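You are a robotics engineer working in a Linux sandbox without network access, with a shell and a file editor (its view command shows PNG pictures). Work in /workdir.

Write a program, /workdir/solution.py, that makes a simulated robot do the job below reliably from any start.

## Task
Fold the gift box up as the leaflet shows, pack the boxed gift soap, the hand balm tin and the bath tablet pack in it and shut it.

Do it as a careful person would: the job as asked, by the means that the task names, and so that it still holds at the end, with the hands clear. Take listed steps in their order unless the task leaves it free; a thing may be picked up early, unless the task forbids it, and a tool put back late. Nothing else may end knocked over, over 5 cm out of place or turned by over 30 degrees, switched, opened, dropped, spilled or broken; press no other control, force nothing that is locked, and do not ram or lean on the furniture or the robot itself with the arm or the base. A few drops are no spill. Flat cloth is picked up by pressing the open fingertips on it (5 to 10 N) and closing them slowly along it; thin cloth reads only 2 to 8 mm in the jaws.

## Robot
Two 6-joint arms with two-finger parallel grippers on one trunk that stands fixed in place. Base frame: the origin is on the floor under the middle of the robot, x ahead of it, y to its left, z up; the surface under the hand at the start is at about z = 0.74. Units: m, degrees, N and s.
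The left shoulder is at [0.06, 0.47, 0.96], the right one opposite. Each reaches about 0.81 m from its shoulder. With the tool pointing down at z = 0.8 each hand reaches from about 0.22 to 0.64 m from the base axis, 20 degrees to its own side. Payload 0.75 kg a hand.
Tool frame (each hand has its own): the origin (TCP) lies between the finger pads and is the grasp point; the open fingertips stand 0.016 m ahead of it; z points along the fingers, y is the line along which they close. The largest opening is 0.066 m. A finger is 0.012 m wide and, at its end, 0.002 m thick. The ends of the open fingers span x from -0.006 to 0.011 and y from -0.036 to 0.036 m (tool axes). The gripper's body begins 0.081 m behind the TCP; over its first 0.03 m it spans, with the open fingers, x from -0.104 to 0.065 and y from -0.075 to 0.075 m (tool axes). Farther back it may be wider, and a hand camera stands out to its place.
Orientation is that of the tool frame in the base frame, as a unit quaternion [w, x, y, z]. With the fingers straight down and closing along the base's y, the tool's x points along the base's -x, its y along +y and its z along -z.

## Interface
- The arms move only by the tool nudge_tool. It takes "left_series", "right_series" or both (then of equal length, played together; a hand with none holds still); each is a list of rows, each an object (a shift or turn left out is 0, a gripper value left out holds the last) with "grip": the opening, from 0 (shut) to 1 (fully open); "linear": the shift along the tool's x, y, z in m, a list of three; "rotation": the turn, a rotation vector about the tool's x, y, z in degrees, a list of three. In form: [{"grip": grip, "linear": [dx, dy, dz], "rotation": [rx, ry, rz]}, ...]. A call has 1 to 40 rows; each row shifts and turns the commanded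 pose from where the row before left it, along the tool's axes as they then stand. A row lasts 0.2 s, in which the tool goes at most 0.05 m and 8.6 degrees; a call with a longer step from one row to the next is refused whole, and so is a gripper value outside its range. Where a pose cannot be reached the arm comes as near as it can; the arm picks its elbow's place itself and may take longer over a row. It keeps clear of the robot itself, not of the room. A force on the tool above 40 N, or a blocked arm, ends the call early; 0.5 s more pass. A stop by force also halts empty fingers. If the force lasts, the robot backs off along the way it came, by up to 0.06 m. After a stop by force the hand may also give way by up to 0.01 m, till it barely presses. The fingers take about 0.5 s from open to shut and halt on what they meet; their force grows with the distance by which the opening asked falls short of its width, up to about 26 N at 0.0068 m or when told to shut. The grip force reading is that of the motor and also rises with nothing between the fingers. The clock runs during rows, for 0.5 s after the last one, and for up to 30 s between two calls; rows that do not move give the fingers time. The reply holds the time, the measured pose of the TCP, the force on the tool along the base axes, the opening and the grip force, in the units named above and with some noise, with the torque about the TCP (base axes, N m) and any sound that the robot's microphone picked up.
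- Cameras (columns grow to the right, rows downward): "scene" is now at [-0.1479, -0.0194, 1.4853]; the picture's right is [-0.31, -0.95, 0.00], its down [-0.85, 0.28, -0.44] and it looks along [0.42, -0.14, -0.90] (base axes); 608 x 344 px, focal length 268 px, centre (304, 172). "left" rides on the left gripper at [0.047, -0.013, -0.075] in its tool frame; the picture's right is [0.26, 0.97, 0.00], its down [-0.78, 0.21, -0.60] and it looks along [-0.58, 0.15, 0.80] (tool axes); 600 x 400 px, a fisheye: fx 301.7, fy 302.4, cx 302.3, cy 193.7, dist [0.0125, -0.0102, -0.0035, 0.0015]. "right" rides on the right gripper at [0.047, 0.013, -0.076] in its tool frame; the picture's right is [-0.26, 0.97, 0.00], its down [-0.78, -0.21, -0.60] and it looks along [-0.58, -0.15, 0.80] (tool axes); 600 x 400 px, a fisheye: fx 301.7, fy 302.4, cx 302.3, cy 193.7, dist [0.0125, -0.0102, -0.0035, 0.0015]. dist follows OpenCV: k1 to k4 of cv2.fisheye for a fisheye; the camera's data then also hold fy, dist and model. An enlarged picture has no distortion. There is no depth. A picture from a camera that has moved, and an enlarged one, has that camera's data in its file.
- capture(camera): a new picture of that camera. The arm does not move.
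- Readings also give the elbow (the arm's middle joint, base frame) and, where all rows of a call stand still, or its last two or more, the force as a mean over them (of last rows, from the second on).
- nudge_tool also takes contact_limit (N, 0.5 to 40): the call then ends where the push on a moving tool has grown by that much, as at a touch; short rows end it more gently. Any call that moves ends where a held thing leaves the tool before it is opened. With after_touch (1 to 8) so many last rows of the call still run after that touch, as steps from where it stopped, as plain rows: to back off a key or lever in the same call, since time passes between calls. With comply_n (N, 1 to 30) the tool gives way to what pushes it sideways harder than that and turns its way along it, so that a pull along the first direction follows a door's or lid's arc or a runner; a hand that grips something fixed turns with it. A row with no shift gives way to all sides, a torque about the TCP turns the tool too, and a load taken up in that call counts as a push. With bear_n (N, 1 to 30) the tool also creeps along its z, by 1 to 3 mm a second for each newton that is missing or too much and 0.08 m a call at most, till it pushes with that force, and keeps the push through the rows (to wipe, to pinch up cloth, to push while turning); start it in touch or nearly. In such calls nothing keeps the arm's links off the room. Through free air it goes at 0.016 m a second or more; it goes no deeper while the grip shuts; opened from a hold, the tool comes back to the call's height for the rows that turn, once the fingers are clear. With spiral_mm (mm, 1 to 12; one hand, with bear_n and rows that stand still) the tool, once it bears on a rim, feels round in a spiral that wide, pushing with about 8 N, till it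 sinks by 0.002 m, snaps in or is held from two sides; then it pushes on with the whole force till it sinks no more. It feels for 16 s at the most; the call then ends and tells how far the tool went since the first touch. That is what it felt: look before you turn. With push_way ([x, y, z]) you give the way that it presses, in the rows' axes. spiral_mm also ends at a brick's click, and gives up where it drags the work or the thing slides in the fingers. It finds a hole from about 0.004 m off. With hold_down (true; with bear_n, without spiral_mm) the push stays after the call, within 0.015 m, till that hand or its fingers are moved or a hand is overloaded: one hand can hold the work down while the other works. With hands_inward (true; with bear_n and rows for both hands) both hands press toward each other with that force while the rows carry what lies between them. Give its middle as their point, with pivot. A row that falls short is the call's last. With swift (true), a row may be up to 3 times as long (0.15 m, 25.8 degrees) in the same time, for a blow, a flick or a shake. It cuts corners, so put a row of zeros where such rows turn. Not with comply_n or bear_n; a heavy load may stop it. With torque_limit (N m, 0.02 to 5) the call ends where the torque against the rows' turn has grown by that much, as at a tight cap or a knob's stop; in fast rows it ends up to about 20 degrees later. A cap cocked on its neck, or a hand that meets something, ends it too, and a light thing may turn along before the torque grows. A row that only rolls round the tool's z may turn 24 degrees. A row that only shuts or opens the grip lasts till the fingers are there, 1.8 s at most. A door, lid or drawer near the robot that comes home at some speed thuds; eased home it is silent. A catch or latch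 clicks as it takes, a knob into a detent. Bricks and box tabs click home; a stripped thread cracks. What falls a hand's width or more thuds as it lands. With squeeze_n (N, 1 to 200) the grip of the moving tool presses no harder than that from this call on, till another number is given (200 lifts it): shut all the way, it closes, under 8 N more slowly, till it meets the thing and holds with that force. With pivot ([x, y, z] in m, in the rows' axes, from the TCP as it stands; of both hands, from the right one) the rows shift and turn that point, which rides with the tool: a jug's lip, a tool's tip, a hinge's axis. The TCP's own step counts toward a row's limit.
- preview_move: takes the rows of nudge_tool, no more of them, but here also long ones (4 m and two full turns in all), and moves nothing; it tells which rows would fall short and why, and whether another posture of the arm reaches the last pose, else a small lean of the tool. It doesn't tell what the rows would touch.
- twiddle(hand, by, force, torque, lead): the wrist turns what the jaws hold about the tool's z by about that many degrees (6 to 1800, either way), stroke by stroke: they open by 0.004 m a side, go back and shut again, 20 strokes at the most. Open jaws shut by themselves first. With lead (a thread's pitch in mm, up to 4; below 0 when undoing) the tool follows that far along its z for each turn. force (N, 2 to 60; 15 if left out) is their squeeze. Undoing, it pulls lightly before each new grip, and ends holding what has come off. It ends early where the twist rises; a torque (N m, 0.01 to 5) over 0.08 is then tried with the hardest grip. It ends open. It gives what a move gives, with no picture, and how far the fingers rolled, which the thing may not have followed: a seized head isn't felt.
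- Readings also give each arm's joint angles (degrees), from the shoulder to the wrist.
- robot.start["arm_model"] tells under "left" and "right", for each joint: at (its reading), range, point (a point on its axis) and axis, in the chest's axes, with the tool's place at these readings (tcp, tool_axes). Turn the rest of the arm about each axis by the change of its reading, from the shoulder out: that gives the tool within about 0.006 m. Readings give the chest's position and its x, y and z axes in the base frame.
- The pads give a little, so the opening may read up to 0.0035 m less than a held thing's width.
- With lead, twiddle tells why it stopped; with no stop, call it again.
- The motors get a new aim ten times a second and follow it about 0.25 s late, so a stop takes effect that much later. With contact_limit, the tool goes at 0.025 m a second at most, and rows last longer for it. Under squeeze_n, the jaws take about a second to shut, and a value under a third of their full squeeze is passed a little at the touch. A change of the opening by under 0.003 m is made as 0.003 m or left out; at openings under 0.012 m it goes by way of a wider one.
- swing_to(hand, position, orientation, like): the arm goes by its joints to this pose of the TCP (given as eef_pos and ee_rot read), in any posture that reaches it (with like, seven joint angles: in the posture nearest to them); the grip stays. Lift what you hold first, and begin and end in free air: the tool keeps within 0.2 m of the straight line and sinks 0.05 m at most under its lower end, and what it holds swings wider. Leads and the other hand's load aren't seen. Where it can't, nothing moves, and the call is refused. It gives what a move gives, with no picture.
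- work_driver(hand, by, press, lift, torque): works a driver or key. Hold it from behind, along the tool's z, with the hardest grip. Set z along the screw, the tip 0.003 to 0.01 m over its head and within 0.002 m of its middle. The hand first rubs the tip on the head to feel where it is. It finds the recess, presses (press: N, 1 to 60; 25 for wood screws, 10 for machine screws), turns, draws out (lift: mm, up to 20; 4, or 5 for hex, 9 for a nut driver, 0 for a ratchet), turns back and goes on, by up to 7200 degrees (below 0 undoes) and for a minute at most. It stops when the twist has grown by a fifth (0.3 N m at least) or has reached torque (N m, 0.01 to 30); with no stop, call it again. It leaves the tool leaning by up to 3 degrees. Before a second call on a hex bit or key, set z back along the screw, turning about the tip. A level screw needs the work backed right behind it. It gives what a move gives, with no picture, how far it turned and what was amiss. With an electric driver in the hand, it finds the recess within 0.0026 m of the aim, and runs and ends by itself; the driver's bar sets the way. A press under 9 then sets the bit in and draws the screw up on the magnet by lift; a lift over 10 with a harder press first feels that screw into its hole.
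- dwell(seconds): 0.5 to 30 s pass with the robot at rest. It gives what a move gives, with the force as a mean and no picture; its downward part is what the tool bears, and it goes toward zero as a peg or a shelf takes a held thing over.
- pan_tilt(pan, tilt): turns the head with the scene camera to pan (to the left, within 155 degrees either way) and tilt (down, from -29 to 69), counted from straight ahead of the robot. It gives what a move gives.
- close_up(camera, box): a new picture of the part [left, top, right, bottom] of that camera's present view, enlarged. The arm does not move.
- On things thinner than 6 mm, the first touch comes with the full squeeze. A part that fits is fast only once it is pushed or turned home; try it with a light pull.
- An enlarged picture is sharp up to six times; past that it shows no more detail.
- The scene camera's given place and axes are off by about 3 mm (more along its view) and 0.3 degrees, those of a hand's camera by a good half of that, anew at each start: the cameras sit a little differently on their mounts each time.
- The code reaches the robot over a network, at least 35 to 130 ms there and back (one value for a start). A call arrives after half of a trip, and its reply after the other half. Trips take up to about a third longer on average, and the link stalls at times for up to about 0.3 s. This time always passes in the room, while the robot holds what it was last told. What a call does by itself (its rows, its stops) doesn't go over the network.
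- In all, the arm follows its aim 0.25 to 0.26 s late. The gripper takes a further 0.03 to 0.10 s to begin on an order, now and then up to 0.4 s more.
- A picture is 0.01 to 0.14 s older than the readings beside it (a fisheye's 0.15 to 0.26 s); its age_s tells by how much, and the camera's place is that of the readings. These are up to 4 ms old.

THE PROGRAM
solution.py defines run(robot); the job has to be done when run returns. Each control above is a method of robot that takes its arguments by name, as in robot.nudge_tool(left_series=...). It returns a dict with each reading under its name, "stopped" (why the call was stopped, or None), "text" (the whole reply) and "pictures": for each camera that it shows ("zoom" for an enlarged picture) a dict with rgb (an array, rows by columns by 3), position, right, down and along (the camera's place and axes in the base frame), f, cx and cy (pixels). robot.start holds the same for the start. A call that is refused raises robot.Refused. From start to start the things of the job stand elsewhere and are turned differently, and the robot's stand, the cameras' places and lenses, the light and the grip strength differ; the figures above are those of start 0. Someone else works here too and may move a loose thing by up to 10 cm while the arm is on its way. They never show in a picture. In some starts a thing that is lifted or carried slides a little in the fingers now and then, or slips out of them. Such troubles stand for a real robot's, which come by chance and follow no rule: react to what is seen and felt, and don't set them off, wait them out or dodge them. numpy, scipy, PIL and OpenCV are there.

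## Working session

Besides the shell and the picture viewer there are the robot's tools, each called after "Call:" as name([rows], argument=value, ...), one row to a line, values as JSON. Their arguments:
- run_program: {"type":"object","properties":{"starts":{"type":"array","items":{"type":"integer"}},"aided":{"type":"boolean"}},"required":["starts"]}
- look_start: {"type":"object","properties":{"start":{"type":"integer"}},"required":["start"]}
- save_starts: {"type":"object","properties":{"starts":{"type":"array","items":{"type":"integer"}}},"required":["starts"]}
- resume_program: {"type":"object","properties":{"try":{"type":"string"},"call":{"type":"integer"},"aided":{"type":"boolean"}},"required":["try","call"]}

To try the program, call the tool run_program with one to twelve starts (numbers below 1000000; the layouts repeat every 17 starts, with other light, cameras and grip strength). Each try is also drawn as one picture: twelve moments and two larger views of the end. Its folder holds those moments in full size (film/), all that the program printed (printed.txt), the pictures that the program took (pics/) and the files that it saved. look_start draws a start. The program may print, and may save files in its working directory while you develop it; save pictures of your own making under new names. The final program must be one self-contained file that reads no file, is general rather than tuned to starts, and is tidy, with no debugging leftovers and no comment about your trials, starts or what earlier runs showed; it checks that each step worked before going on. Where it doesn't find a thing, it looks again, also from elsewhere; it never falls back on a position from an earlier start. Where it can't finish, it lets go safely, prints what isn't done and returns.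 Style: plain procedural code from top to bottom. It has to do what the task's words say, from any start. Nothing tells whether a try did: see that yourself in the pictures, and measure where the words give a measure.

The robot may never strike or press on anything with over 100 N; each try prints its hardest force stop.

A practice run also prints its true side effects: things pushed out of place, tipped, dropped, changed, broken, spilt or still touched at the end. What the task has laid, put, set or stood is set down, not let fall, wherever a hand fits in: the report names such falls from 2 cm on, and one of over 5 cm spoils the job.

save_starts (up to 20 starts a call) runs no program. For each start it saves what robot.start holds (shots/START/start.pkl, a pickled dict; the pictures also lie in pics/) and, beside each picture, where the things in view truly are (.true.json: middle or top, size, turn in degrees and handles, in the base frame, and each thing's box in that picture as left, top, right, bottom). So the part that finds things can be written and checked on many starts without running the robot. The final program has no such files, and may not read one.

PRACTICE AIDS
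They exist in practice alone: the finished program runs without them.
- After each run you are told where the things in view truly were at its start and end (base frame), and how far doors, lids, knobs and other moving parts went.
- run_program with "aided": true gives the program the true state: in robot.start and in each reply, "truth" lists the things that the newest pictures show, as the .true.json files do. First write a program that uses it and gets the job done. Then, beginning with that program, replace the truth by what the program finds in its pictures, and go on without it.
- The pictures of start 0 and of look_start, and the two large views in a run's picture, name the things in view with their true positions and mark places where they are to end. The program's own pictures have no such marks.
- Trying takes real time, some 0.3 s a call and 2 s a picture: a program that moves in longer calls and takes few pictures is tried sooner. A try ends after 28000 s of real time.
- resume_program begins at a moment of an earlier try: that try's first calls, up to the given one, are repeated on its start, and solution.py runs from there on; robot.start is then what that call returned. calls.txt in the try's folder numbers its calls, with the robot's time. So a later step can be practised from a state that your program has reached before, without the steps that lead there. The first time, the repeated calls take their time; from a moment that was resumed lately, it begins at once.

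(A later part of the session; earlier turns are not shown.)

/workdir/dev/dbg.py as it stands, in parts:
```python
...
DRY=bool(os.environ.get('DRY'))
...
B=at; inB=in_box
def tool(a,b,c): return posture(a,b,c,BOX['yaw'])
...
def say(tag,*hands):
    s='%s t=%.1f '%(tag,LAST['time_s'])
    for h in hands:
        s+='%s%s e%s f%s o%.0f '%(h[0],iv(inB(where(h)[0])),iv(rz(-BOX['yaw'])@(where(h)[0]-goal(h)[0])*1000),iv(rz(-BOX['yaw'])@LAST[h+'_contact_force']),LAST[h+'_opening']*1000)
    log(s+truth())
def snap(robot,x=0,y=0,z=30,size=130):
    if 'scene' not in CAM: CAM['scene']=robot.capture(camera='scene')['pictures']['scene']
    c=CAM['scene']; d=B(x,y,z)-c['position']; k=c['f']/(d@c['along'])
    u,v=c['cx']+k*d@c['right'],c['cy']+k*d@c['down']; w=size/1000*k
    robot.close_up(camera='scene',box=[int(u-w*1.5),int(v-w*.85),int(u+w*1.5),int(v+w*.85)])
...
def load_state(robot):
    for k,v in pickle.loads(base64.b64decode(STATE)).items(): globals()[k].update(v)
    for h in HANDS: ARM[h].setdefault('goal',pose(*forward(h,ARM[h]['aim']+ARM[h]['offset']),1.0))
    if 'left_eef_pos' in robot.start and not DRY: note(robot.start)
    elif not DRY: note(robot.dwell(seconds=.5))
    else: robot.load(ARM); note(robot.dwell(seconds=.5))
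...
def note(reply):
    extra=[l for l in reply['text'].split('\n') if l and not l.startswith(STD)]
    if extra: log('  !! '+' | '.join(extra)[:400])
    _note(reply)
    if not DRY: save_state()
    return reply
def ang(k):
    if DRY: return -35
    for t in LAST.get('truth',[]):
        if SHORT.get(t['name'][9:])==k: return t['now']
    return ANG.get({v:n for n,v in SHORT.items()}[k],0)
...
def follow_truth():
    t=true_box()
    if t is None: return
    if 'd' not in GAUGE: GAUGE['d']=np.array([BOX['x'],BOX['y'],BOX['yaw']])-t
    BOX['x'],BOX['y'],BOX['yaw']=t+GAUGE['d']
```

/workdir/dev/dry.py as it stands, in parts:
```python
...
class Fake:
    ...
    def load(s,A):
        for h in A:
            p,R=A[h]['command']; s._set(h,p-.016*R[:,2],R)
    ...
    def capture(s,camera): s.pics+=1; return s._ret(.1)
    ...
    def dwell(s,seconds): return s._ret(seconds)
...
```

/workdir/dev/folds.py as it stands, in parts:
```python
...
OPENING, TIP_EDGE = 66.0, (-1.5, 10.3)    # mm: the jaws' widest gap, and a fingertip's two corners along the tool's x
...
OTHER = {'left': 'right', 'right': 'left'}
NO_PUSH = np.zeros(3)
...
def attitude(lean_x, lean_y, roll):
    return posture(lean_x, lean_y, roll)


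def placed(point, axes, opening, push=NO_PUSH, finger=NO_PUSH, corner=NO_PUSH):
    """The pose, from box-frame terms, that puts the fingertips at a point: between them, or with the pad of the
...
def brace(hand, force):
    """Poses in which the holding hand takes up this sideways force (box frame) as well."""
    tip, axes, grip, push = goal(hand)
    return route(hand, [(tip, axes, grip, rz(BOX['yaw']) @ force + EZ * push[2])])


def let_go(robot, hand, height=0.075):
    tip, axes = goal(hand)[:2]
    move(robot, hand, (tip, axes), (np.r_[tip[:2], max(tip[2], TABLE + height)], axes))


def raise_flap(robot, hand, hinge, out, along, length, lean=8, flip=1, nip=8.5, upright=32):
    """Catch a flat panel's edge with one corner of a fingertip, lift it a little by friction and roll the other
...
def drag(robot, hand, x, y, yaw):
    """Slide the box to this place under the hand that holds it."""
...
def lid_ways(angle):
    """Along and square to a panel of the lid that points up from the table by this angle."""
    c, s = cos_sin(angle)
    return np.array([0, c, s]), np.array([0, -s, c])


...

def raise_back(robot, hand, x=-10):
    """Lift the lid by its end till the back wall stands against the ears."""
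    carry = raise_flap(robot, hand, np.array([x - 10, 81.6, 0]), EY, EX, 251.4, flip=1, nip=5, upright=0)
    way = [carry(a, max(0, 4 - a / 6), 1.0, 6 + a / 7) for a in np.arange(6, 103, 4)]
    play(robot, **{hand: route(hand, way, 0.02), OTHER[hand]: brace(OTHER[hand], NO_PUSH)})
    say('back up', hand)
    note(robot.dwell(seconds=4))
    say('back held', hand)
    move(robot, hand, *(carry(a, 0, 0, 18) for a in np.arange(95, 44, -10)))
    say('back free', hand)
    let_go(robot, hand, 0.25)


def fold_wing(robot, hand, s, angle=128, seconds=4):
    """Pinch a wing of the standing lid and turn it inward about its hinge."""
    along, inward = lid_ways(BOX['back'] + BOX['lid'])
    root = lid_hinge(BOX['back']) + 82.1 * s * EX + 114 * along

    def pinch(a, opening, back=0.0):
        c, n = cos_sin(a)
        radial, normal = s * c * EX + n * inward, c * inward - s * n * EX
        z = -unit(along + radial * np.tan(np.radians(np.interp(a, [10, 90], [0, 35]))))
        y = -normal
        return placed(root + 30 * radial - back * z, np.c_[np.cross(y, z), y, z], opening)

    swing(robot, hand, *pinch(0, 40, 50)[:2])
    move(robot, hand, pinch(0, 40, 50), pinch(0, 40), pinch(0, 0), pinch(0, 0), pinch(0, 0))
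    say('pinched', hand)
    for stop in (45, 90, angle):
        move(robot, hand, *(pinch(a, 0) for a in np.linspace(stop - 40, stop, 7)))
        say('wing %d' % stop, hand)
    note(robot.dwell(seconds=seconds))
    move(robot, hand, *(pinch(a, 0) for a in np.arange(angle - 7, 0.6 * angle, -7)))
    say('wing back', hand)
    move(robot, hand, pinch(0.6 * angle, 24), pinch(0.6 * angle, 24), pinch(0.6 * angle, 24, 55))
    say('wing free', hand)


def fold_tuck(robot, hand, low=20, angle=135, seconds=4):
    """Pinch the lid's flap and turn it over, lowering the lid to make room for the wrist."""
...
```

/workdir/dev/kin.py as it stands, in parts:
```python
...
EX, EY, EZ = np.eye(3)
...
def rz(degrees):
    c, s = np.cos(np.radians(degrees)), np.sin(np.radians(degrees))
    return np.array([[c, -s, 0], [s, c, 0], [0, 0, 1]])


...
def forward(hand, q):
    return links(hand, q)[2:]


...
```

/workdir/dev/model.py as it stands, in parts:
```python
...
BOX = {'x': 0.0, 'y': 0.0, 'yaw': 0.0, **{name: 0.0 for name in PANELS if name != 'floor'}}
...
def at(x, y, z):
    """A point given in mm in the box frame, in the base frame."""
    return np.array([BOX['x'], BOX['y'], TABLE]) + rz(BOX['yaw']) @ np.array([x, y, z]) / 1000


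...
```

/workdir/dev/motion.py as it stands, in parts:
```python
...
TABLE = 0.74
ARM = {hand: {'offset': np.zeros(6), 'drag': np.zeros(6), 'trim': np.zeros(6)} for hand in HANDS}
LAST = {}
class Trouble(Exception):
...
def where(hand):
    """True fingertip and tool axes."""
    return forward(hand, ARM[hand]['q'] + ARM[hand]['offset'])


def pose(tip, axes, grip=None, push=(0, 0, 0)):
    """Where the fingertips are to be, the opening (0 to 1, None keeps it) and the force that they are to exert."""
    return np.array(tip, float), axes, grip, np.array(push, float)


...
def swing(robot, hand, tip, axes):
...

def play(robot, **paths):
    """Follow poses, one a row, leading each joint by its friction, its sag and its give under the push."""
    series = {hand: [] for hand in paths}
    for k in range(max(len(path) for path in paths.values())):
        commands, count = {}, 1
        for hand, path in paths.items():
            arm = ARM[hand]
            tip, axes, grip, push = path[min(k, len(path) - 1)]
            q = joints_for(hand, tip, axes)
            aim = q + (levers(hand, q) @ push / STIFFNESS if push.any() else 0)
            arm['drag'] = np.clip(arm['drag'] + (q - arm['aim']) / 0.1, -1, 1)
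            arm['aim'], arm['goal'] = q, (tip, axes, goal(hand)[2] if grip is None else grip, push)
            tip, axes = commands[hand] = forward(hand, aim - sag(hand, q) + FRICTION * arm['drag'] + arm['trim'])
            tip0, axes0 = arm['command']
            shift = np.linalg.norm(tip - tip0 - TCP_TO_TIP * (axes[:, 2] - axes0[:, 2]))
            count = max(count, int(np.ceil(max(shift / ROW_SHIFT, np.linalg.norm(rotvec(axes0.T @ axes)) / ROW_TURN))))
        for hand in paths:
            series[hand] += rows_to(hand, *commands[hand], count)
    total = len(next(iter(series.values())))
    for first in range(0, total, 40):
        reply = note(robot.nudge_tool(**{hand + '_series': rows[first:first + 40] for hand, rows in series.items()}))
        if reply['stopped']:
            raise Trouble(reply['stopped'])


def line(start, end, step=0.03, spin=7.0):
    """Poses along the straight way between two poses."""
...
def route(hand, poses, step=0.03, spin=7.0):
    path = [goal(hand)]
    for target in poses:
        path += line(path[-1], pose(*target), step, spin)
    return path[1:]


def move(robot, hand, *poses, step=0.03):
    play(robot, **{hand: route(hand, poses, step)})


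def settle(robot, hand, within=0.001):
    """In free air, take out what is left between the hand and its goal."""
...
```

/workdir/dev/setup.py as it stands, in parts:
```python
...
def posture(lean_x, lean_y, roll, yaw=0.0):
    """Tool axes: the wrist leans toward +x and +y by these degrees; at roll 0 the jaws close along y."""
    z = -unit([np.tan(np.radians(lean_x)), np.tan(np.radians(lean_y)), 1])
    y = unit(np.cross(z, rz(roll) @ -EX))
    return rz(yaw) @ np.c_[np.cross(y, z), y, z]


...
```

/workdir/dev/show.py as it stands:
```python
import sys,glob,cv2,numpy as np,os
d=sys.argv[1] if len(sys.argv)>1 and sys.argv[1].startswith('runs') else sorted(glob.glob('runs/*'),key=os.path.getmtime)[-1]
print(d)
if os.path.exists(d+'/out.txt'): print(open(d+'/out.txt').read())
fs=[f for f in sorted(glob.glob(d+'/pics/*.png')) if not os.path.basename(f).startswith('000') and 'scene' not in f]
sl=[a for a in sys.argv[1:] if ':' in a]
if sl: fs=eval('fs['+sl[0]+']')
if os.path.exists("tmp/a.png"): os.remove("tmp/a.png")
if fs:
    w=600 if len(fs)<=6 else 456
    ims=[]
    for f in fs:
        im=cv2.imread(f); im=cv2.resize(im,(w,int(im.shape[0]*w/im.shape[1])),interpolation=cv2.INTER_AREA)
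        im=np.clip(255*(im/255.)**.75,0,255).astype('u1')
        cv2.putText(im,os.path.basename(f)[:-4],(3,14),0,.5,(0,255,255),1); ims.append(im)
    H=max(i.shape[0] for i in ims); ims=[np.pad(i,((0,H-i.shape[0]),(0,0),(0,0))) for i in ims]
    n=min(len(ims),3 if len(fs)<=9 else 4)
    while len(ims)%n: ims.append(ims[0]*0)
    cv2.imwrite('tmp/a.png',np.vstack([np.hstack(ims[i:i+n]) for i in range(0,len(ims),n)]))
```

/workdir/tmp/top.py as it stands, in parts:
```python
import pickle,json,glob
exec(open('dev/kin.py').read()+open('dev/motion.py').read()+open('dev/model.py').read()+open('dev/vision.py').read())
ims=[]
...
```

View /workdir/tmp/a.png

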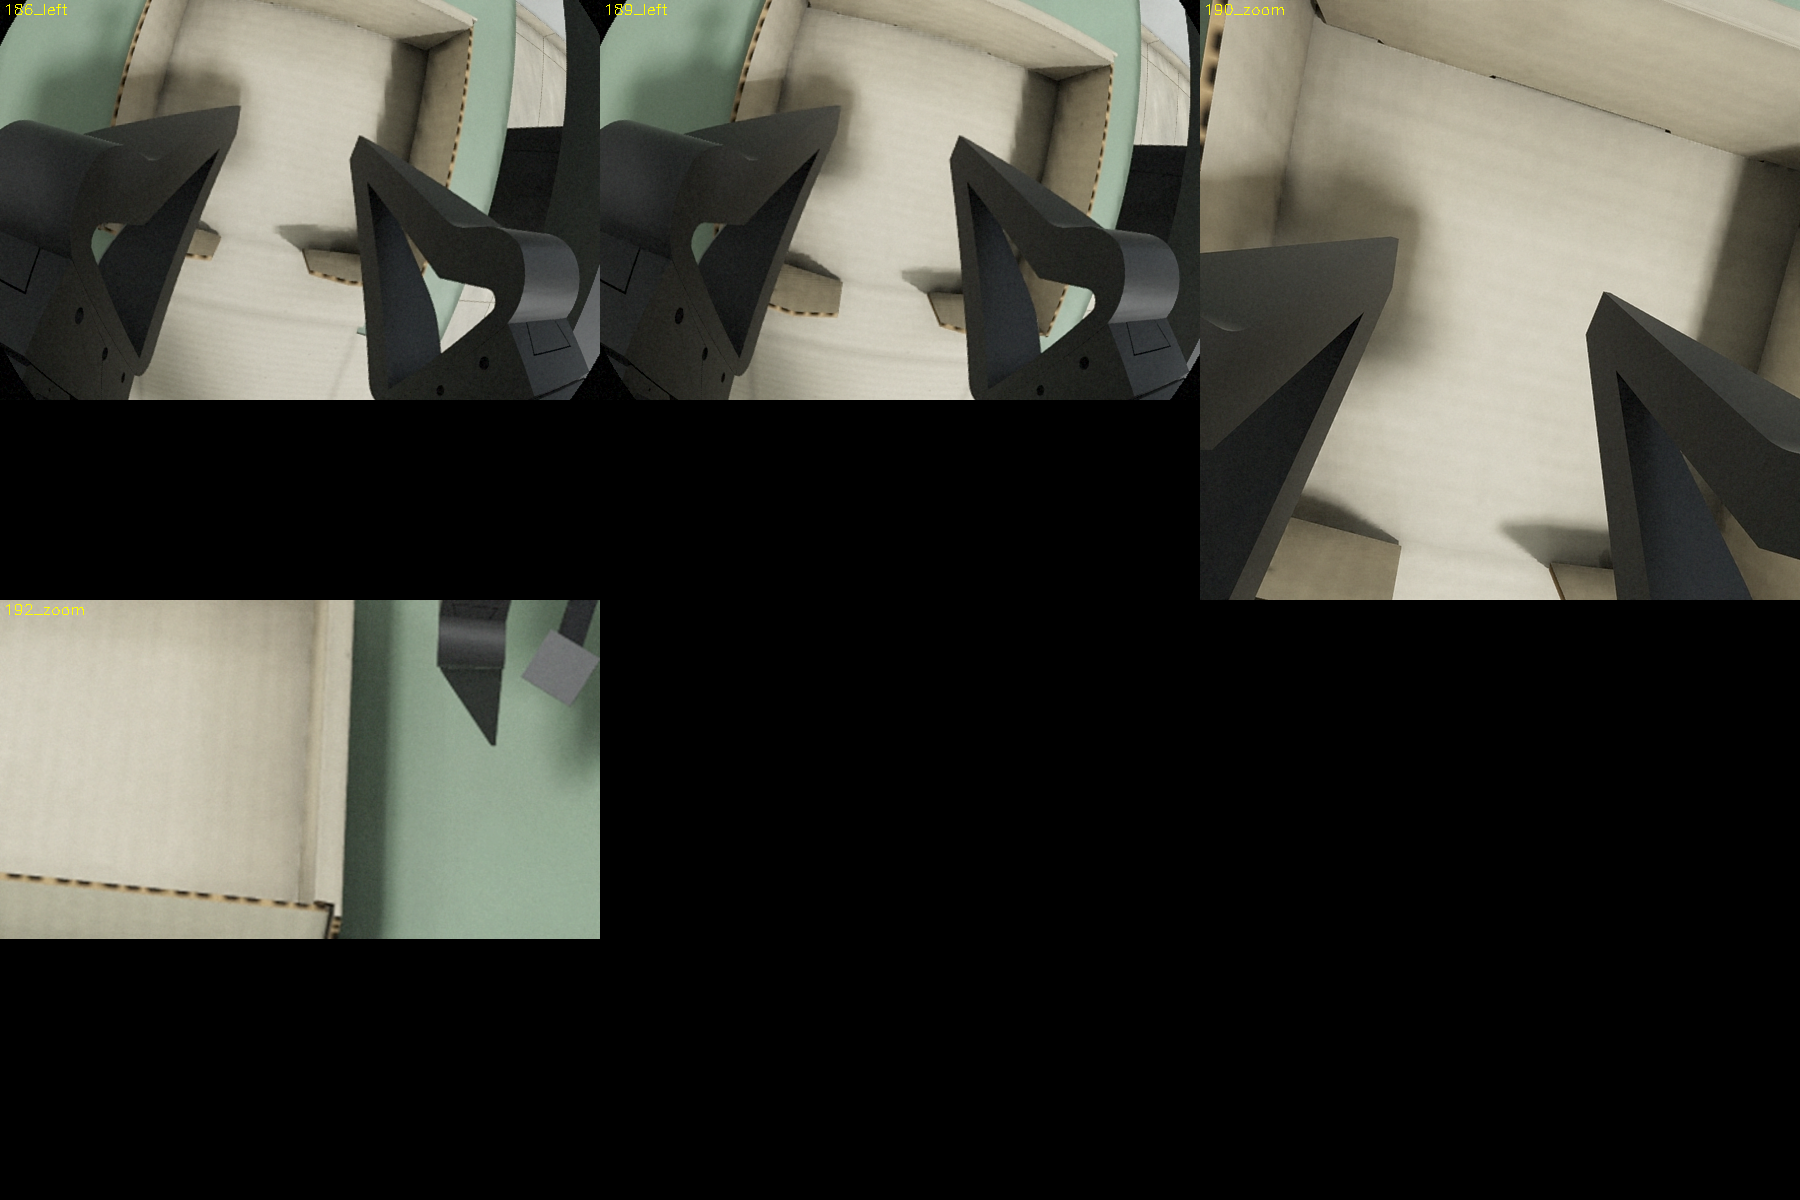

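```bash
cd /workdir && python3 - <<'P'
s=open('dev/folds.py').read()
a=s.index('def raise_back'); b=s.index('def fold_wing')
s=s[:a]+'''def raise_back(robot, hand, x=-10):
    """Lift the lid's end, pinch it and swing it up till the back wall stands against the ears."""
    def scoop(a, lean, depth, opening, pull=0.0):
        radial, normal = lid_ways(a)
        axes = attitude(0, lean, 0)
        point = np.array([x, 81.6, 1.5]) + 251 * radial - 1.5 * normal + depth * axes[:, 2]
        return placed(point, axes, opening, pull * radial, finger=EY)

    carry = raise_flap(robot, hand, np.array([x - 10, 81.6, 0]), EY, EX, 251.4, flip=1, nip=5)
    way = [carry(3, 4, 1), scoop(6, 30, 8, 66, -3), scoop(9, 48, 22, 66, -1), scoop(24, 60, 30, 40)]
    play(robot, **{hand: route(hand, way, 0.012), OTHER[hand]: brace(OTHER[hand], NO_PUSH)})
    say('scooped', hand)
    move(robot, hand, scoop(28, 62, 30, 20), scoop(28, 62, 30, 8), *[scoop(28, 62, 30, 0)] * 3)
    say('pinched', hand)
    for stop in (50, 75, 96):
        move(robot, hand, *(scoop(a, 90 - a, 30, 0, 4) for a in np.linspace(stop - 18, stop, 5)))
        say('back up', hand)
    note(robot.dwell(seconds=4))
    move(robot, hand, *(scoop(a, 90 - a, 30, 0) for a in np.arange(90, 54, -5)))
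    say('back down', hand)
    move(robot, hand, scoop(52, 38, 30, 30), scoop(50, 38, 30, 30), scoop(50, 38, -15, 30))
    say('back free', hand)


'''+s[b:]
open('dev/folds.py','w').write(s)
P
cat > dev/e10.py <<'P'
def lid_now():
    follow_truth()
    BOX['back'],BOX['lid']=(52,3) if DRY else (ang('B'),ang('D'))
    if BOX['back']+BOX['lid']<38: raise Trouble('low')
def run(robot):
    load_state(robot); follow_truth()
    raise_back(robot,'left'); snap(robot,0,150,80,170); lid_now()
    fold_wing(robot,'left',1); snap(robot,0,150,80,170); lid_now()
    fold_wing(robot,'left',-1); snap(robot,0,150,80,170); lid_now()
    fold_tuck(robot,'left'); follow_truth(); snap(robot,0,150,80,170)
P
./mk e10 042 326.7
```

```text
resume 042_start9 call ['170'] 326.7
dry ok: calls 39 pictures 4 time 82
```

Call:
resume_program(try="042_start9", call=170, aided=true)

```text
start 9: the program crashed; ended at 353 s after 13 calls; force stops 0; side effects: gift is still touched; picture: runs/043_start9/film.png
truly, at the start (base frame, m): gift box middle [0.376, 0.08, 0.741], turned 3.0 degrees; boxed gift soap middle [0.308, -0.243, 0.751], turned 0.0 degrees; gift box inside top [0.376, 0.082, 0.743], turned 3.0 degrees; hand balm tin middle [0.596, -0.162, 0.75], turned -147.0 degrees; bath tablet pack middle [0.437, -0.194, 0.75], turned 147.0 degrees; gift box inner wall middle [0.386, -0.087, 0.741], turned to -0.0 degrees (shut 90.0, open 0.0); gift box left side middle [0.263, 0.073, 0.741], turned to -0.0 degrees (shut 90.0, open 0.0); gift box left front ear middle [0.27, -0.034, 0.741], turned to -0.0 degrees (shut 90.0, open 0.0); gift box wall top middle [0.384, -0.058, 0.741], turned to -0.0 degrees (shut 90.0, open 0.0); gift box left back ear middle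 [0.257, 0.181, 0.741], turned to 0.0 degrees (shut 90.0, open 0.0); gift box front wall middle [0.383, -0.028, 0.741], turned to -0.0 degrees (shut 90.0, open 0.0); gift box back wall middle [0.37, 0.188, 0.741], turned to -0.0 degrees (shut 90.0, open 0.0); gift box right front ear middle [0.495, -0.021, 0.741], turned to -0.0 degrees (shut 90.0, open 0.0); gift box right side middle [0.489, 0.087, 0.741], turned to -0.0 degrees (shut 90.0, open 0.0); gift box left lid wing middle [0.262, 0.288, 0.741], turned to 0.0 degrees (shut 90.0, open 0.0); gift box right back ear middle [0.483, 0.194, 0.741], turned to 0.0 degrees (shut 90.0, open 0.0)
truly, at the end (base frame, m): gift box middle [0.392, 0.043, 0.741], turned 1.0 degrees; boxed gift soap middle [0.308, -0.243, 0.751], turned 0.0 degrees; gift box inside top [0.392, 0.045, 0.743], turned 1.0 degrees; bath tablet pack middle [0.437, -0.194, 0.75], turned 147.0 degrees; gift box inner wall middle [0.394, -0.032, 0.768], turned to 85.0 degrees (shut 90.0, open 0.0); gift box front wall middle [0.394, -0.039, 0.768], turned to 89.5 degrees (shut 90.0, open 0.0); gift box wall top middle [0.394, -0.036, 0.794], turned to 94.2 degrees (shut 90.0, open 0.0); gift box right front ear middle [0.452, -0.034, 0.768], turned to 89.6 degrees (shut 90.0, open 0.0); gift box left side middle [0.306, 0.041, 0.768], turned to 91.1 degrees (shut 90.0, open 0.0); gift box right side middle [0.479, 0.045, 0.768], turned to 89.7 degrees (shut 90.0, open 0.0); gift box lid flap middle [0.386, 0.308, 0.876], turned to -0.6 degrees (shut 90.0, open 0.0); gift box left back ear middle [0.334, 0.121, 0.767], turned to 87.5 degrees (shut 90.0, open 0.0); gift box right back ear middle [0.448, 0.125, 0.768], turned to 85.6 degrees (shut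 90.0, open 0.0); gift box back wall middle [0.39, 0.146, 0.757], turned to 36.6 degrees (shut 90.0, open 0.0); gift box lid middle [0.388, 0.229, 0.818], turned to -0.3 degrees (shut 90.0, open 0.0); gift box left lid wing middle [0.286, 0.229, 0.82], turned to 0.0 degrees (shut 90.0, open 0.0)
truly, parts that move: gift box inner wall turns from 90 (shut) to 0 (open) degrees: -0 at the start, -0 to 96.6 on the way, 85 at the end; gift box left side turns from 90 (shut) to 0 (open) degrees: -0 at the start, -0 to 91.4 on the way, 91.1 at the end; gift box left front ear turns from 90 (shut) to 0 (open) degrees: -0 at the start, -0 to -0 on the way, -0 at the end; gift box wall top turns from 90 (shut) to 0 (open) degrees: -0 at the start, -0 to 94.3 on the way, 94.2 at the end; gift box left back ear turns from 90 (shut) to 0 (open) degrees: 0 at the start, 0 to 89.6 on the way, 87.5 at the end; gift box front wall turns from 90 (shut) to 0 (open) degrees: -0 at the start, -0 to 90.5 on the way, 89.5 at the end; gift box back wall turns from 90 (shut) to 0 (open) degrees: -0 at the start, -0.1 to 89.3 on the way, 36.6 at the end; gift box right front ear turns from 90 (shut) to 0 (open) degrees: -0 at the start, -0 to 90.1 on the way, 89.6 at the end
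Traceback (most recent call last):
  File "solution.py", line 896, in run
    raise_back(robot,'left'); snap(robot,0,150,80,170); lid_now()
                                                        ~~~~~~~^^
  File "solution.py", line 893, in lid_now
    if BOX['back']+BOX['lid']<38: raise Trouble('low')
                                  ^^^^^^^^^^^^^^^^^^^^
<run_path>.Trouble: low
```

```bash
cd /workdir && python3 dev/show.py
```

```text
runs/043_start9
nipped -1.4 t=331.5 l(-1,306,4) e(1,2,1) f(-7,8,10) o66 box=392,43,1 y1 t0
rolled t=334.2 l(-10,300,5) e(2,1,1) f(-6,8,3) o66 D=1
scooped t=337.9 l(-5,277,106) e(1,1,1) f(0,-1,-6) o40 P=2 D=12 B=15
pinched t=339.5 l(-4,280,104) e(2,2,0) f(-5,0,2) o2 P=-2 B=19
back up t=341.3 l(-3,226,172) e(3,2,2) f(-2,1,-7) o2 L=91 D=11 lb=88 rb=86 B=42
back up t=342.9 l(-2,143,217) e(3,3,2) f(-4,4,-5) o2 D=9 B=68 lb=89 rb=88
back up t=344.5 l(-2,63,224) e(4,4,3) f(-5,10,-5) o2 P=-1 B=88 rb=90
back down t=351.3 l(-3,211,185) e(3,2,3) f(4,-1,2) o2 D=3 rb=87 B=53
back free t=352.7 l(-5,241,215) e(1,0,1) f(0,-1,-5) o30 lb=88 rb=86 B=37 D=-0
```

View /workdir/tmp/a.png

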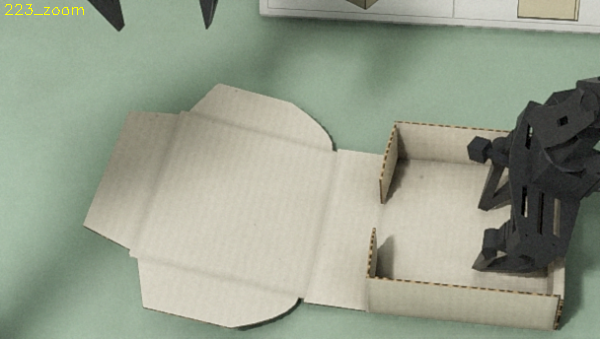

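```bash
cd /workdir && cat > dev/e10.py <<'P'
def lid_now():
    follow_truth()
    BOX['back'],BOX['lid']=(37,0) if DRY else (ang('B'),ang('D'))
    if BOX['back']+BOX['lid']<25: raise Trouble('low')
def run(robot):
    load_state(robot); lid_now()
    fold_wing(robot,'left',1); snap(robot,0,150,80,170); lid_now()
    fold_wing(robot,'left',-1); snap(robot,0,150,80,170); lid_now()
    fold_tuck(robot,'left',low=15); follow_truth(); snap(robot,0,150,80,170)
P
./mk e10 043 352.7
```

```text
resume 043_start9 call ['182'] 352.7
dry ok: calls 26 pictures 3 time 56
```

Call:
resume_program(try="043_start9", call=182, aided=true)

```text
start 9: the program ran to its end; ended at 415 s after 25 calls; force stops 0; side effects: gift is still touched; picture: runs/044_start9/film.png
truly, at the start (base frame, m): gift box middle [0.376, 0.08, 0.741], turned 3.0 degrees; boxed gift soap middle [0.308, -0.243, 0.751], turned 0.0 degrees; gift box inside top [0.376, 0.082, 0.743], turned 3.0 degrees; hand balm tin middle [0.596, -0.162, 0.75], turned -147.0 degrees; bath tablet pack middle [0.437, -0.194, 0.75], turned 147.0 degrees; gift box inner wall middle [0.386, -0.087, 0.741], turned to -0.0 degrees (shut 90.0, open 0.0); gift box left side middle [0.263, 0.073, 0.741], turned to -0.0 degrees (shut 90.0, open 0.0); gift box left front ear middle [0.27, -0.034, 0.741], turned to -0.0 degrees (shut 90.0, open 0.0); gift box wall top middle [0.384, -0.058, 0.741], turned to -0.0 degrees (shut 90.0, open 0.0); gift box left back ear middle [0.257, 0.181, 0.741], turned to 0.0 degrees (shut 90.0, open 0.0); gift box front wall middle [0.383, -0.028, 0.741], turned to -0.0 degrees (shut 90.0, open 0.0); gift box back wall middle [0.37, 0.188, 0.741], turned to -0.0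 degrees (shut 90.0, open 0.0); gift box right front ear middle [0.495, -0.021, 0.741], turned to -0.0 degrees (shut 90.0, open 0.0); gift box right side middle [0.489, 0.087, 0.741], turned to -0.0 degrees (shut 90.0, open 0.0); gift box left lid wing middle [0.262, 0.288, 0.741], turned to 0.0 degrees (shut 90.0, open 0.0); gift box right back ear middle [0.483, 0.194, 0.741], turned to 0.0 degrees (shut 90.0, open 0.0)
truly, at the end (base frame, m): gift box middle [0.393, 0.044, 0.741], turned 1.0 degrees; boxed gift soap middle [0.308, -0.243, 0.751], turned 0.0 degrees; gift box inside top [0.393, 0.046, 0.743], turned 1.0 degrees; hand balm tin middle [0.596, -0.162, 0.75], turned -147.0 degrees; bath tablet pack middle [0.437, -0.194, 0.75], turned 147.0 degrees; gift box inner wall middle [0.394, -0.031, 0.768], turned to 85.0 degrees (shut 90.0, open 0.0); gift box front wall middle [0.394, -0.038, 0.768], turned to 89.5 degrees (shut 90.0, open 0.0); gift box wall top middle [0.394, -0.035, 0.794], turned to 94.2 degrees (shut 90.0, open 0.0); gift box lid flap middle [0.389, 0.298, 0.865], turned to 76.1 degrees (shut 90.0, open 0.0); gift box right front ear middle [0.452, -0.034, 0.768], turned to 89.6 degrees (shut 90.0, open 0.0); gift box left side middle [0.307, 0.043, 0.768], turned to 91.0 degrees (shut 90.0, open 0.0); gift box right side middle [0.48, 0.045, 0.768], turned to 89.7 degrees (shut 90.0, open 0.0); gift box left back ear middle [0.335, 0.123, 0.767], turned to 86.9 degrees (shut 90.0, open 0.0); gift box right back ear middle [0.449, 0.126, 0.768], turned to 84.7 degrees (shut 90.0, open 0.0); gift box back wall middle [0.392, 0.149, 0.755], turned to 30.0 degrees (shut 90.0, open 0.0); gift box lid middle [0.39, 0.238, 0.806], turned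 to -0.1 degrees (shut 90.0, open 0.0)
truly, parts that move: gift box inner wall turns from 90 (shut) to 0 (open) degrees: -0 at the start, -0 to 85 on the way, 85 at the end; gift box left side turns from 90 (shut) to 0 (open) degrees: -0 at the start, -0 to 91.4 on the way, 91 at the end; gift box left front ear turns from 90 (shut) to 0 (open) degrees: -0 at the start, -0 to -0 on the way, -0 at the end; gift box wall top turns from 90 (shut) to 0 (open) degrees: -0 at the start, -0 to 94.2 on the way, 94.2 at the end; gift box left back ear turns from 90 (shut) to 0 (open) degrees: 0 at the start, 0 to 89.6 on the way, 86.9 at the end; gift box front wall turns from 90 (shut) to 0 (open) degrees: -0 at the start, -0 to 89.5 on the way, 89.5 at the end; gift box back wall turns from 90 (shut) to 0 (open) degrees: -0 at the start, -0 to 89.3 on the way, 30 at the end; gift box right front ear turns from 90 (shut) to 0 (open) degrees: -0 at the start, -0 to 89.6 on the way, 89.6 at the end
```

```bash
cd /workdir && python3 dev/show.py
```

```text
runs/044_start9
pinched t=356.7 l(118,215,102) e(1,-1,2) f(-5,2,2) o2 lb=88 rb=86 B=39
wing 45 t=359.7 l(108,200,120) e(1,0,0) f(2,0,-3) o2 box=393,43,1 y1 t0 rw=42 B=38
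wing 90 t=362.9 l(83,193,128) e(1,-1,2) f(8,-3,-1) o2 rw=88
wing 128 t=364.9 l(63,198,121) e(1,0,1) f(6,-2,-1) o2 rw=127
wing back t=372.5 l(88,198,125) e(0,3,-1) f(-8,5,1) o2 box=392,43,1 y1 t0 rw=79 D=-3
wing free t=373.9 l(96,219,175) e(0,1,-1) f(-1,0,-4) o24 box=393,43,1 y1 t0 rw=73
pinched t=378.7 l(-105,215,100) e(3,-2,1) f(-3,2,2) o2 D=-2
wing 45 t=381.7 l(-101,204,117) e(-1,-3,2) f(0,-1,-7) o2 box=392,44,1 y2 t0 lw=41
wing 90 t=384.9 l(-85,201,123) e(-3,-2,0) f(-7,4,0) o2 lw=89 D=5
wing 128 t=386.9 l(-70,208,117) e(-4,2,-1) f(-10,5,2) o2 box=393,44,1 y1 t0 lw=127 P=-7 D=1
wing back t=394.3 l(-85,204,123) e(2,1,0) f(7,-6,-5) o2 lw=78 P=-1 D=-6
wing free t=395.8 l(-94,226,175) e(0,-2,4) f(0,-1,-5) o24 lw=73
pinched t=401.0 l(3,269,126) e(-1,-1,-1) f(1,1,5) o2 D=-2 B=36
flap bent t=405.6 l(4,262,71) e(0,0,1) f(-5,6,4) o2 P=132 D=-0 lb=87
flap back t=413.0 l(5,245,134) e(1,0,-1) f(6,-6,-2) o2 P=80
flap free t=414.6 l(5,225,176) e(1,-1,0) f(0,0,-3) o24 P=76 rb=85 B=30
```

View /workdir/tmp/a.png

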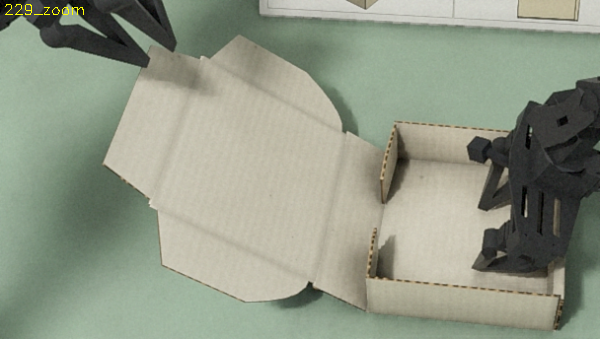

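```bash
cd /workdir && python3 - <<'P'
s=open('dev/motion.py').read()
s=s.replace("def play(robot, **paths):","def play(robot, options=None, **paths):")
s=s.replace("for hand, rows in series.items()}))","for hand, rows in series.items()},\n                                      **(options or {})))")
s=s.replace("def move(robot, hand, *poses, step=0.03):\n    play(robot, **{","def move(robot, hand, *poses, step=0.03, **options):\n    play(robot, options, **{")
open('dev/motion.py','w').write(s)
P
cat > dev/e11.py <<'P'
def carry_item(robot,hand,xy,yaw,width,lean,to,to_yaw):
    def grasp(p,yaw,z,opening):
        axes=rz(yaw)@posture(lean,0,0)
        return pose(np.r_[p,TABLE+z/1000]-axes[:,0]*.0044-axes@[0,0,-.006]*0,axes,opening/OPENING)
    swing(robot,hand,*grasp(xy,yaw,90,66)[:2])
    move(robot,hand,grasp(xy,yaw,90,66),grasp(xy,yaw,35,66)); settle(robot,hand)
    move(robot,hand,grasp(xy,yaw,6,66),step=.012)
    move(robot,hand,*[grasp(xy,yaw,6,0)]*6,squeeze_n=10); say('gripped gf %.0f'%LAST['right_grasp_force'],hand)
    move(robot,hand,grasp(xy,yaw,85,0)); say('lifted',hand)
    p=at(*to,0)[:2]; y=to_yaw+BOX['yaw']
    move(robot,hand,grasp(p,y,85,0)); settle(robot,hand)
    robot.capture(camera=hand)
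    move(robot,hand,grasp(p,y,30,0),grasp(p,y,8,0),step=.012); say('down',hand)
    move(robot,hand,*[grasp(p,y,8,width+7)]*2,grasp(p,y,85,width+7),squeeze_n=200); say('put',hand)
def run(robot):
    load_state(robot); follow_truth()
    swing(robot,'left',B(0,280,220),tool(0,20,-90))
    drag(robot,'right',.355,-.01,0); say('drag','right'); follow_truth()
    let_go(robot,'right',.09); say('free')
    carry_item(robot,'right',[.437,-.194],-33,36,-15,(-24,-28),0); follow_truth()
    carry_item(robot,'right',[.308,-.243],0,48,-15,(30,22),0); follow_truth()
    carry_item(robot,'right',[.596,-.162],25,48,-20,(-41,27),0); follow_truth()
    swing(robot,'right',B(0,-150,100),tool(0,-20,-90)); snap(robot,0,50,40,170)
P
./mk e11 044 414.6
```

```text
resume 044_start9 call ['206'] 414.6
dry ok: calls 34 pictures 4 time 49
```

Call:
resume_program(try="044_start9", call=206, aided=true)

```text
start 9: the program crashed; ended at 438 s after 16 calls; force stops 0; side effects: none; picture: runs/045_start9/film.png
truly, at the start (base frame, m): gift box middle [0.376, 0.08, 0.741], turned 3.0 degrees; boxed gift soap middle [0.308, -0.243, 0.751], turned 0.0 degrees; gift box inside top [0.376, 0.082, 0.743], turned 3.0 degrees; hand balm tin middle [0.596, -0.162, 0.75], turned -147.0 degrees; bath tablet pack middle [0.437, -0.194, 0.75], turned 147.0 degrees; gift box inner wall middle [0.386, -0.087, 0.741], turned to -0.0 degrees (shut 90.0, open 0.0); gift box left side middle [0.263, 0.073, 0.741], turned to -0.0 degrees (shut 90.0, open 0.0); gift box left front ear middle [0.27, -0.034, 0.741], turned to -0.0 degrees (shut 90.0, open 0.0); gift box wall top middle [0.384, -0.058, 0.741], turned to -0.0 degrees (shut 90.0, open 0.0); gift box left back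 ear middle [0.257, 0.181, 0.741], turned to 0.0 degrees (shut 90.0, open 0.0); gift box front wall middle [0.383, -0.028, 0.741], turned to -0.0 degrees (shut 90.0, open 0.0); gift box back wall middle [0.37, 0.188, 0.741], turned to -0.0 degrees (shut 90.0, open 0.0); gift box right front ear middle [0.495, -0.021, 0.741], turned to -0.0 degrees (shut 90.0, open 0.0); gift box right side middle [0.489, 0.087, 0.741], turned to -0.0 degrees (shut 90.0, open 0.0); gift box left lid wing middle [0.262, 0.288, 0.741], turned to 0.0 degrees (shut 90.0, open 0.0); gift box right back ear middle [0.483, 0.194, 0.741], turned to 0.0 degrees (shut 90.0, open 0.0)
truly, at the end (base frame, m): gift box middle [0.362, -0.004, 0.741], turned -1.0 degrees; boxed gift soap middle [0.308, -0.243, 0.751], turned 0.0 degrees; gift box inside top [0.362, -0.002, 0.743], turned -1.0 degrees; hand balm tin middle [0.596, -0.162, 0.75], turned -147.0 degrees; bath tablet pack middle [0.441, -0.191, 0.75], turned 147.0 degrees; gift box right front ear middle [0.417, -0.083, 0.768], turned to 89.6 degrees (shut 90.0, open 0.0); gift box lid flap middle [0.368, 0.26, 0.85], turned to 75.8 degrees (shut 90.0, open 0.0); gift box wall top middle [0.36, -0.082, 0.794], turned to 94.2 degrees (shut 90.0, open 0.0); gift box front wall middle [0.36, -0.085, 0.768], turned to 89.5 degrees (shut 90.0, open 0.0); gift box inner wall middle [0.36, -0.078, 0.768], turned to 85.0 degrees (shut 90.0, open 0.0); gift box left front ear middle [0.303, -0.081, 0.767], turned to 89.6 degrees (shut 90.0, open 0.0); gift box right side middle [0.448, -0.006, 0.768], turned to 89.7 degrees (shut 90.0, open 0.0); gift box right lid wing middle [0.455, 0.188, 0.816], turned to 72.6 degrees (shut 90.0, open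 0.0); gift box lid middle [0.367, 0.195, 0.797], turned to -1.3 degrees (shut 90.0, open 0.0); gift box left lid wing middle [0.278, 0.192, 0.816], turned to 72.7 degrees (shut 90.0, open 0.0); gift box left side middle [0.276, -0.002, 0.768], turned to 91.0 degrees (shut 90.0, open 0.0)
truly, parts that move: gift box inner wall turns from 90 (shut) to 0 (open) degrees: -0 at the start, -0 to 85 on the way, 85 at the end; gift box left side turns from 90 (shut) to 0 (open) degrees: -0 at the start, -0 to 91.1 on the way, 91 at the end; gift box left front ear turns from 90 (shut) to 0 (open) degrees: -0 at the start, -0 to 89.6 on the way, 89.6 at the end; gift box wall top turns from 90 (shut) to 0 (open) degrees: -0 at the start, -0 to 94.2 on the way, 94.2 at the end; gift box left back ear turns from 90 (shut) to 0 (open) degrees: 0 at the start, 0 to 87.8 on the way, 86.6 at the end; gift box front wall turns from 90 (shut) to 0 (open) degrees: -0 at the start, -0 to 89.5 on the way, 89.5 at the end; gift box back wall turns from 90 (shut) to 0 (open) degrees: -0 at the start, -0 to 39.1 on the way, 26 at the end; gift box right front ear turns from 90 (shut) to 0 (open) degrees: -0 at the start, -0 to 89.6 on the way, 89.6 at the end
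Traceback (most recent call last):
  File "solution.py", line 910, in run
    carry_item(robot,'right',[.437,-.194],-33,36,-15,(-24,-28),0); follow_truth()
    ~~~~~~~~~~^^^^^^^^^^^^^^^^^^^^^^^^^^^^^^^^^^^^^^^^^^^^^^^^^^^
  File "solution.py", line 899, in carry_item
    move(robot,hand,grasp(xy,yaw,85,0)); say('lifted',hand)
    ~~~~^^^^^^^^^^^^^^^^^^^^^^^^^^^^^^^
  File "solution.py", line 237, in move
    play(robot, options, **{hand: route(hand, poses, step)})
    ~~~~^^^^^^^^^^^^^^^^^^^^^^^^^^^^^^^^^^^^^^^^^^^^^^^^^^^^
  File "solution.py", line 217, in play
    raise Trouble(reply['stopped'])
<run_path>.Trouble: stopped in row 3 (right hand): the held thing left the tool; the commanded pose is now the measured one
```

```bash
cd /workdir && python3 dev/show.py
```

```text
runs/045_start9
drag force -4.530919801448521
drag t=424.7 r(-3,-14,4) e(-2,-1,1) f(1,3,14) o66 box=362,-4,1 y-1 t0 rb=84 B=26 P=76
free t=426.7 
gripped gf 10 t=436.2 r(83,-193,5) e(-2,-1,-2) f(0,0,2) o35 D=-1
  !! stopped in row 3 (right hand): the held thing left the tool; the commanded pose is now the measured one
```

View /workdir/tmp/a.png

```text
The path /workdir/tmp/a.png does not exist. Please provide a valid path.
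```

View /workdir/runs/045_start9/film.png

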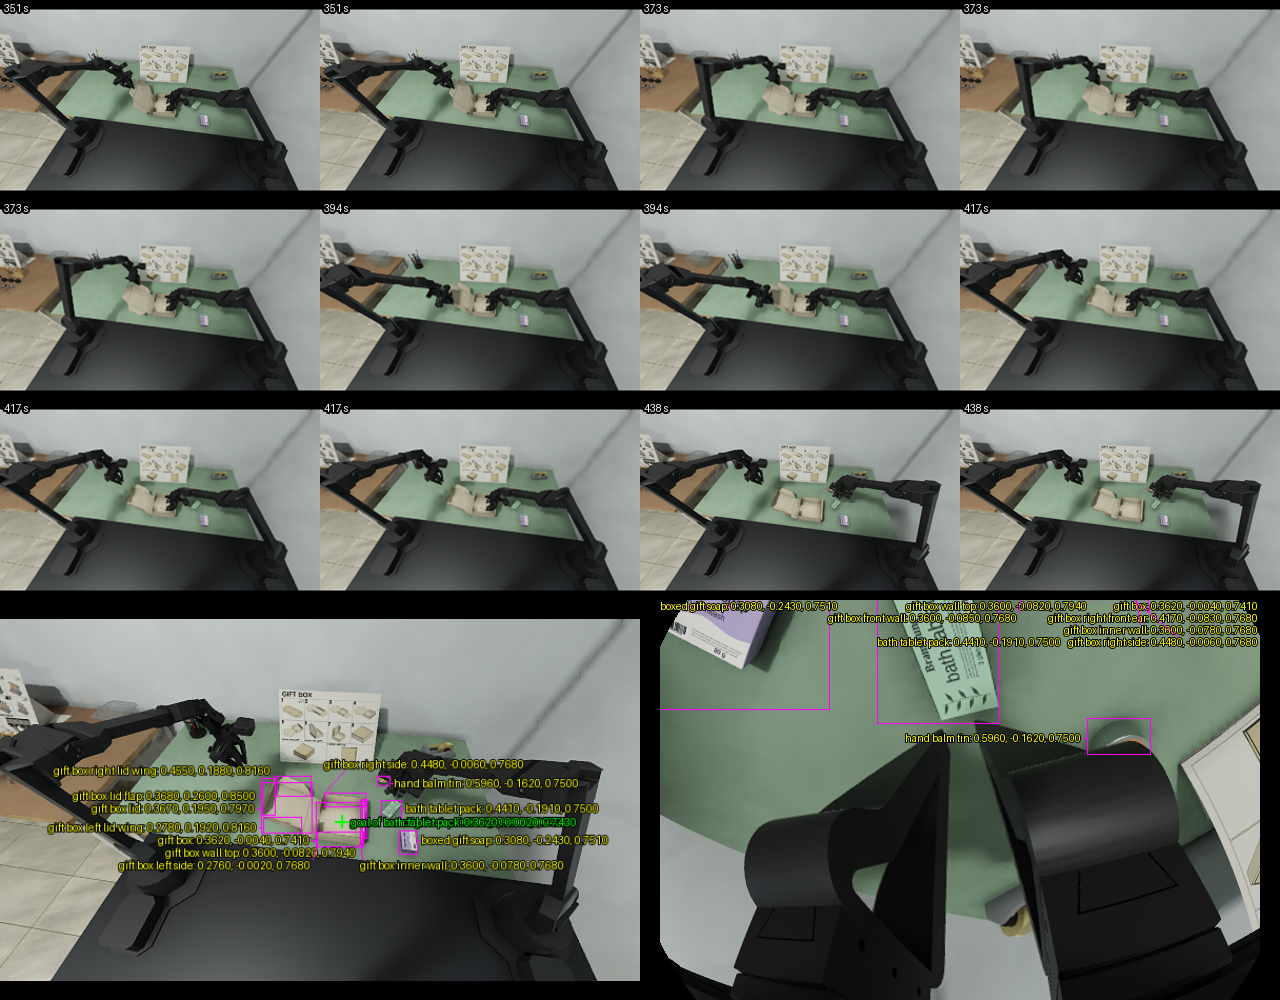

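```bash
cd /workdir && tail -8 runs/045_start9/calls.txt; python3 - <<'P'
import json,glob
for f in sorted(glob.glob('shots/9/pics/*scene*.true.json')+glob.glob('shots/9/*scene*.true.json'))[:1]:
    d=json.load(open(f))
    L=d if isinstance(d,list) else d.get('things',d)
    for t in L:
        if 'gift box ' not in t['name']: print(t)
P
```

```text
215 428.3 s swing_to
216 429.5 s nudge_tool
217 430.3 s nudge_tool
218 431.1 s nudge_tool
219 431.9 s nudge_tool
220 433.1 s nudge_tool
221 436.2 s nudge_tool
222 438.2 s nudge_tool
{'name': 'gift box', 'centre': [0.376, 0.08, 0.741], 'size': [0.173, 0.163, 0.003], 'yaw': 3.0, 'tilt': 0, 'foot_top_z': [0.74, 0.743], 'box': [195, 191, 249, 246]}
{'name': 'boxed gift soap', 'centre': [0.308, -0.243, 0.751], 'size': [0.075, 0.048, 0.022], 'yaw': 0.0, 'tilt': 0, 'foot_top_z': [0.74, 0.762], 'box': [297, 190, 317, 211]}
{'name': 'hand balm tin', 'centre': [0.596, -0.162, 0.75], 'size': [0.048, 0.048, 0.02], 'yaw': -147.0, 'tilt': 0, 'foot_top_z': [0.74, 0.76], 'box': [259, 152, 271, 163]}
{'name': 'bath tablet pack', 'centre': [0.437, -0.194, 0.75], 'size': [0.085, 0.036, 0.02], 'yaw': 147.0, 'tilt': 0, 'foot_top_z': [0.74, 0.76], 'box': [277, 171, 290, 190]}
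```

```bash
cd /workdir && python3 - <<'P'
s=open('dev/motion.py').read()
s=s.replace("""        if reply['stopped']:
            raise Trouble(reply['stopped'])
""","""        if reply['stopped']:
            for hand in paths:
                take_stock(hand)
            raise Trouble(reply['stopped'])
""")
s=s.replace('''def play(''','''def take_stock(hand):
    """After a stop the hand's command is the pose that it reads."""
    arm = ARM[hand]
    arm.update(command=forward(hand, arm['q']), aim=arm['q'], drag=np.zeros(6), trim=np.zeros(6),
               goal=pose(*where(hand), goal(hand)[2]))


def play(''')
open('dev/motion.py','w').write(s)
s=open('dev/e11.py').read()
a=s.index("def run")
s=s[:a]+'''def run(robot):
    load_state(robot); follow_truth(); take_stock('right')
    carry_item(robot,'right',[.441,-.191],-33,36,-15,(-24,-28),0); follow_truth()
    carry_item(robot,'right',[.308,-.243],0,48,-15,(30,22),0); follow_truth()
    carry_item(robot,'right',[.596,-.162],25,48,-20,(-41,27),0); follow_truth()
    swing(robot,'right',B(0,-150,100),tool(0,-20,-90)); snap(robot,0,50,40,170)
'''
open('dev/e11.py','w').write(s)
P
./mk e11 045 438.2
```

```text
resume 045_start9 call ['222'] 438.2
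dry ok: calls 30 pictures 4 time 42
```

Call:
resume_program(try="045_start9", call=222, aided=true)

```text
start 9: the program ran to its end; ended at 495 s after 44 calls; force stops 0; side effects: none; picture: runs/046_start9/film.png
truly, at the start (base frame, m): gift box middle [0.376, 0.08, 0.741], turned 3.0 degrees; boxed gift soap middle [0.308, -0.243, 0.751], turned 0.0 degrees; gift box inside top [0.376, 0.082, 0.743], turned 3.0 degrees; hand balm tin middle [0.596, -0.162, 0.75], turned -147.0 degrees; bath tablet pack middle [0.437, -0.194, 0.75], turned 147.0 degrees; gift box inner wall middle [0.386, -0.087, 0.741], turned to -0.0 degrees (shut 90.0, open 0.0); gift box left side middle [0.263, 0.073, 0.741], turned to -0.0 degrees (shut 90.0, open 0.0); gift box left front ear middle [0.27, -0.034, 0.741], turned to -0.0 degrees (shut 90.0, open 0.0); gift box wall top middle [0.384, -0.058, 0.741], turned to -0.0 degrees (shut 90.0, open 0.0); gift box left back ear middle [0.257, 0.181, 0.741], turned to 0.0 degrees (shut 90.0, open 0.0); gift box front wall middle [0.383, -0.028, 0.741], turned to -0.0 degrees (shut 90.0, open 0.0); gift box back wall middle [0.37, 0.188, 0.741], turned to -0.0 degrees (shut 90.0, open 0.0); gift box right front ear middle [0.495, -0.021, 0.741], turned to -0.0 degrees (shut 90.0, open 0.0); gift box right side middle [0.489, 0.087, 0.741], turned to -0.0 degrees (shut 90.0, open 0.0); gift box left lid wing middle [0.262, 0.288, 0.741], turned to 0.0 degrees (shut 90.0, open 0.0); gift box right back ear middle [0.483, 0.194, 0.741], turned to 0.0 degrees (shut 90.0, open 0.0)
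truly, at the end (base frame, m): gift box middle [0.361, -0.004, 0.741], turned -1.0 degrees; boxed gift soap middle [0.389, 0.017, 0.754], turned -1.0 degrees; gift box inside top [0.361, -0.003, 0.743], turned -1.0 degrees; hand balm tin middle [0.317, 0.021, 0.753], turned -173.0 degrees; bath tablet pack middle [0.335, -0.035, 0.753], turned -179.0 degrees; gift box wall top middle [0.36, -0.083, 0.794], turned to 94.2 degrees (shut 90.0, open 0.0); gift box front wall middle [0.36, -0.086, 0.768], turned to 89.5 degrees (shut 90.0, open 0.0); gift box inner wall middle [0.36, -0.079, 0.768], turned to 85.0 degrees (shut 90.0, open 0.0); gift box lid flap middle [0.368, 0.26, 0.85], turned to 75.8 degrees (shut 90.0, open 0.0); gift box right side middle [0.448, -0.006, 0.768], turned to 89.7 degrees (shut 90.0, open 0.0); gift box left side middle [0.275, -0.002, 0.768], turned to 91.0 degrees (shut 90.0, open 0.0); gift box right lid wing middle [0.454, 0.188, 0.816], turned to 72.6 degrees (shut 90.0, open 0.0); gift box lid middle [0.366, 0.195, 0.796], turned to -1.3 degrees (shut 90.0, open 0.0); gift box left lid wing middle [0.278, 0.192, 0.816], turned to 72.7 degrees (shut 90.0, open 0.0); gift box right back ear middle [0.421, 0.075, 0.768], turned to 84.4 degrees (shut 90.0, open 0.0); gift box left back ear middle [0.307, 0.077, 0.768], turned to 86.5 degrees (shut 90.0, open 0.0)
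truly, parts that move: gift box inner wall turns from 90 (shut) to 0 (open) degrees: -0 at the start, -0 to 85 on the way, 85 at the end; gift box left side turns from 90 (shut) to 0 (open) degrees: -0 at the start, -0 to 91 on the way, 91 at the end; gift box left front ear turns from 90 (shut) to 0 (open) degrees: -0 at the start, -0 to 89.6 on the way, 89.6 at the end; gift box wall top turns from 90 (shut) to 0 (open) degrees: -0 at the start, -0 to 94.2 on the way, 94.2 at the end; gift box left back ear turns from 90 (shut) to 0 (open) degrees: 0 at the start, 0 to 86.9 on the way, 86.5 at the end; gift box front wall turns from 90 (shut) to 0 (open) degrees: -0 at the start, -0 to 89.5 on the way, 89.5 at the end; gift box back wall turns from 90 (shut) to 0 (open) degrees: -0 at the start, -0 to 30 on the way, 25.8 at the end; gift box right front ear turns from 90 (shut) to 0 (open) degrees: -0 at the start, -0 to -0 on the way, -0 at the end
```

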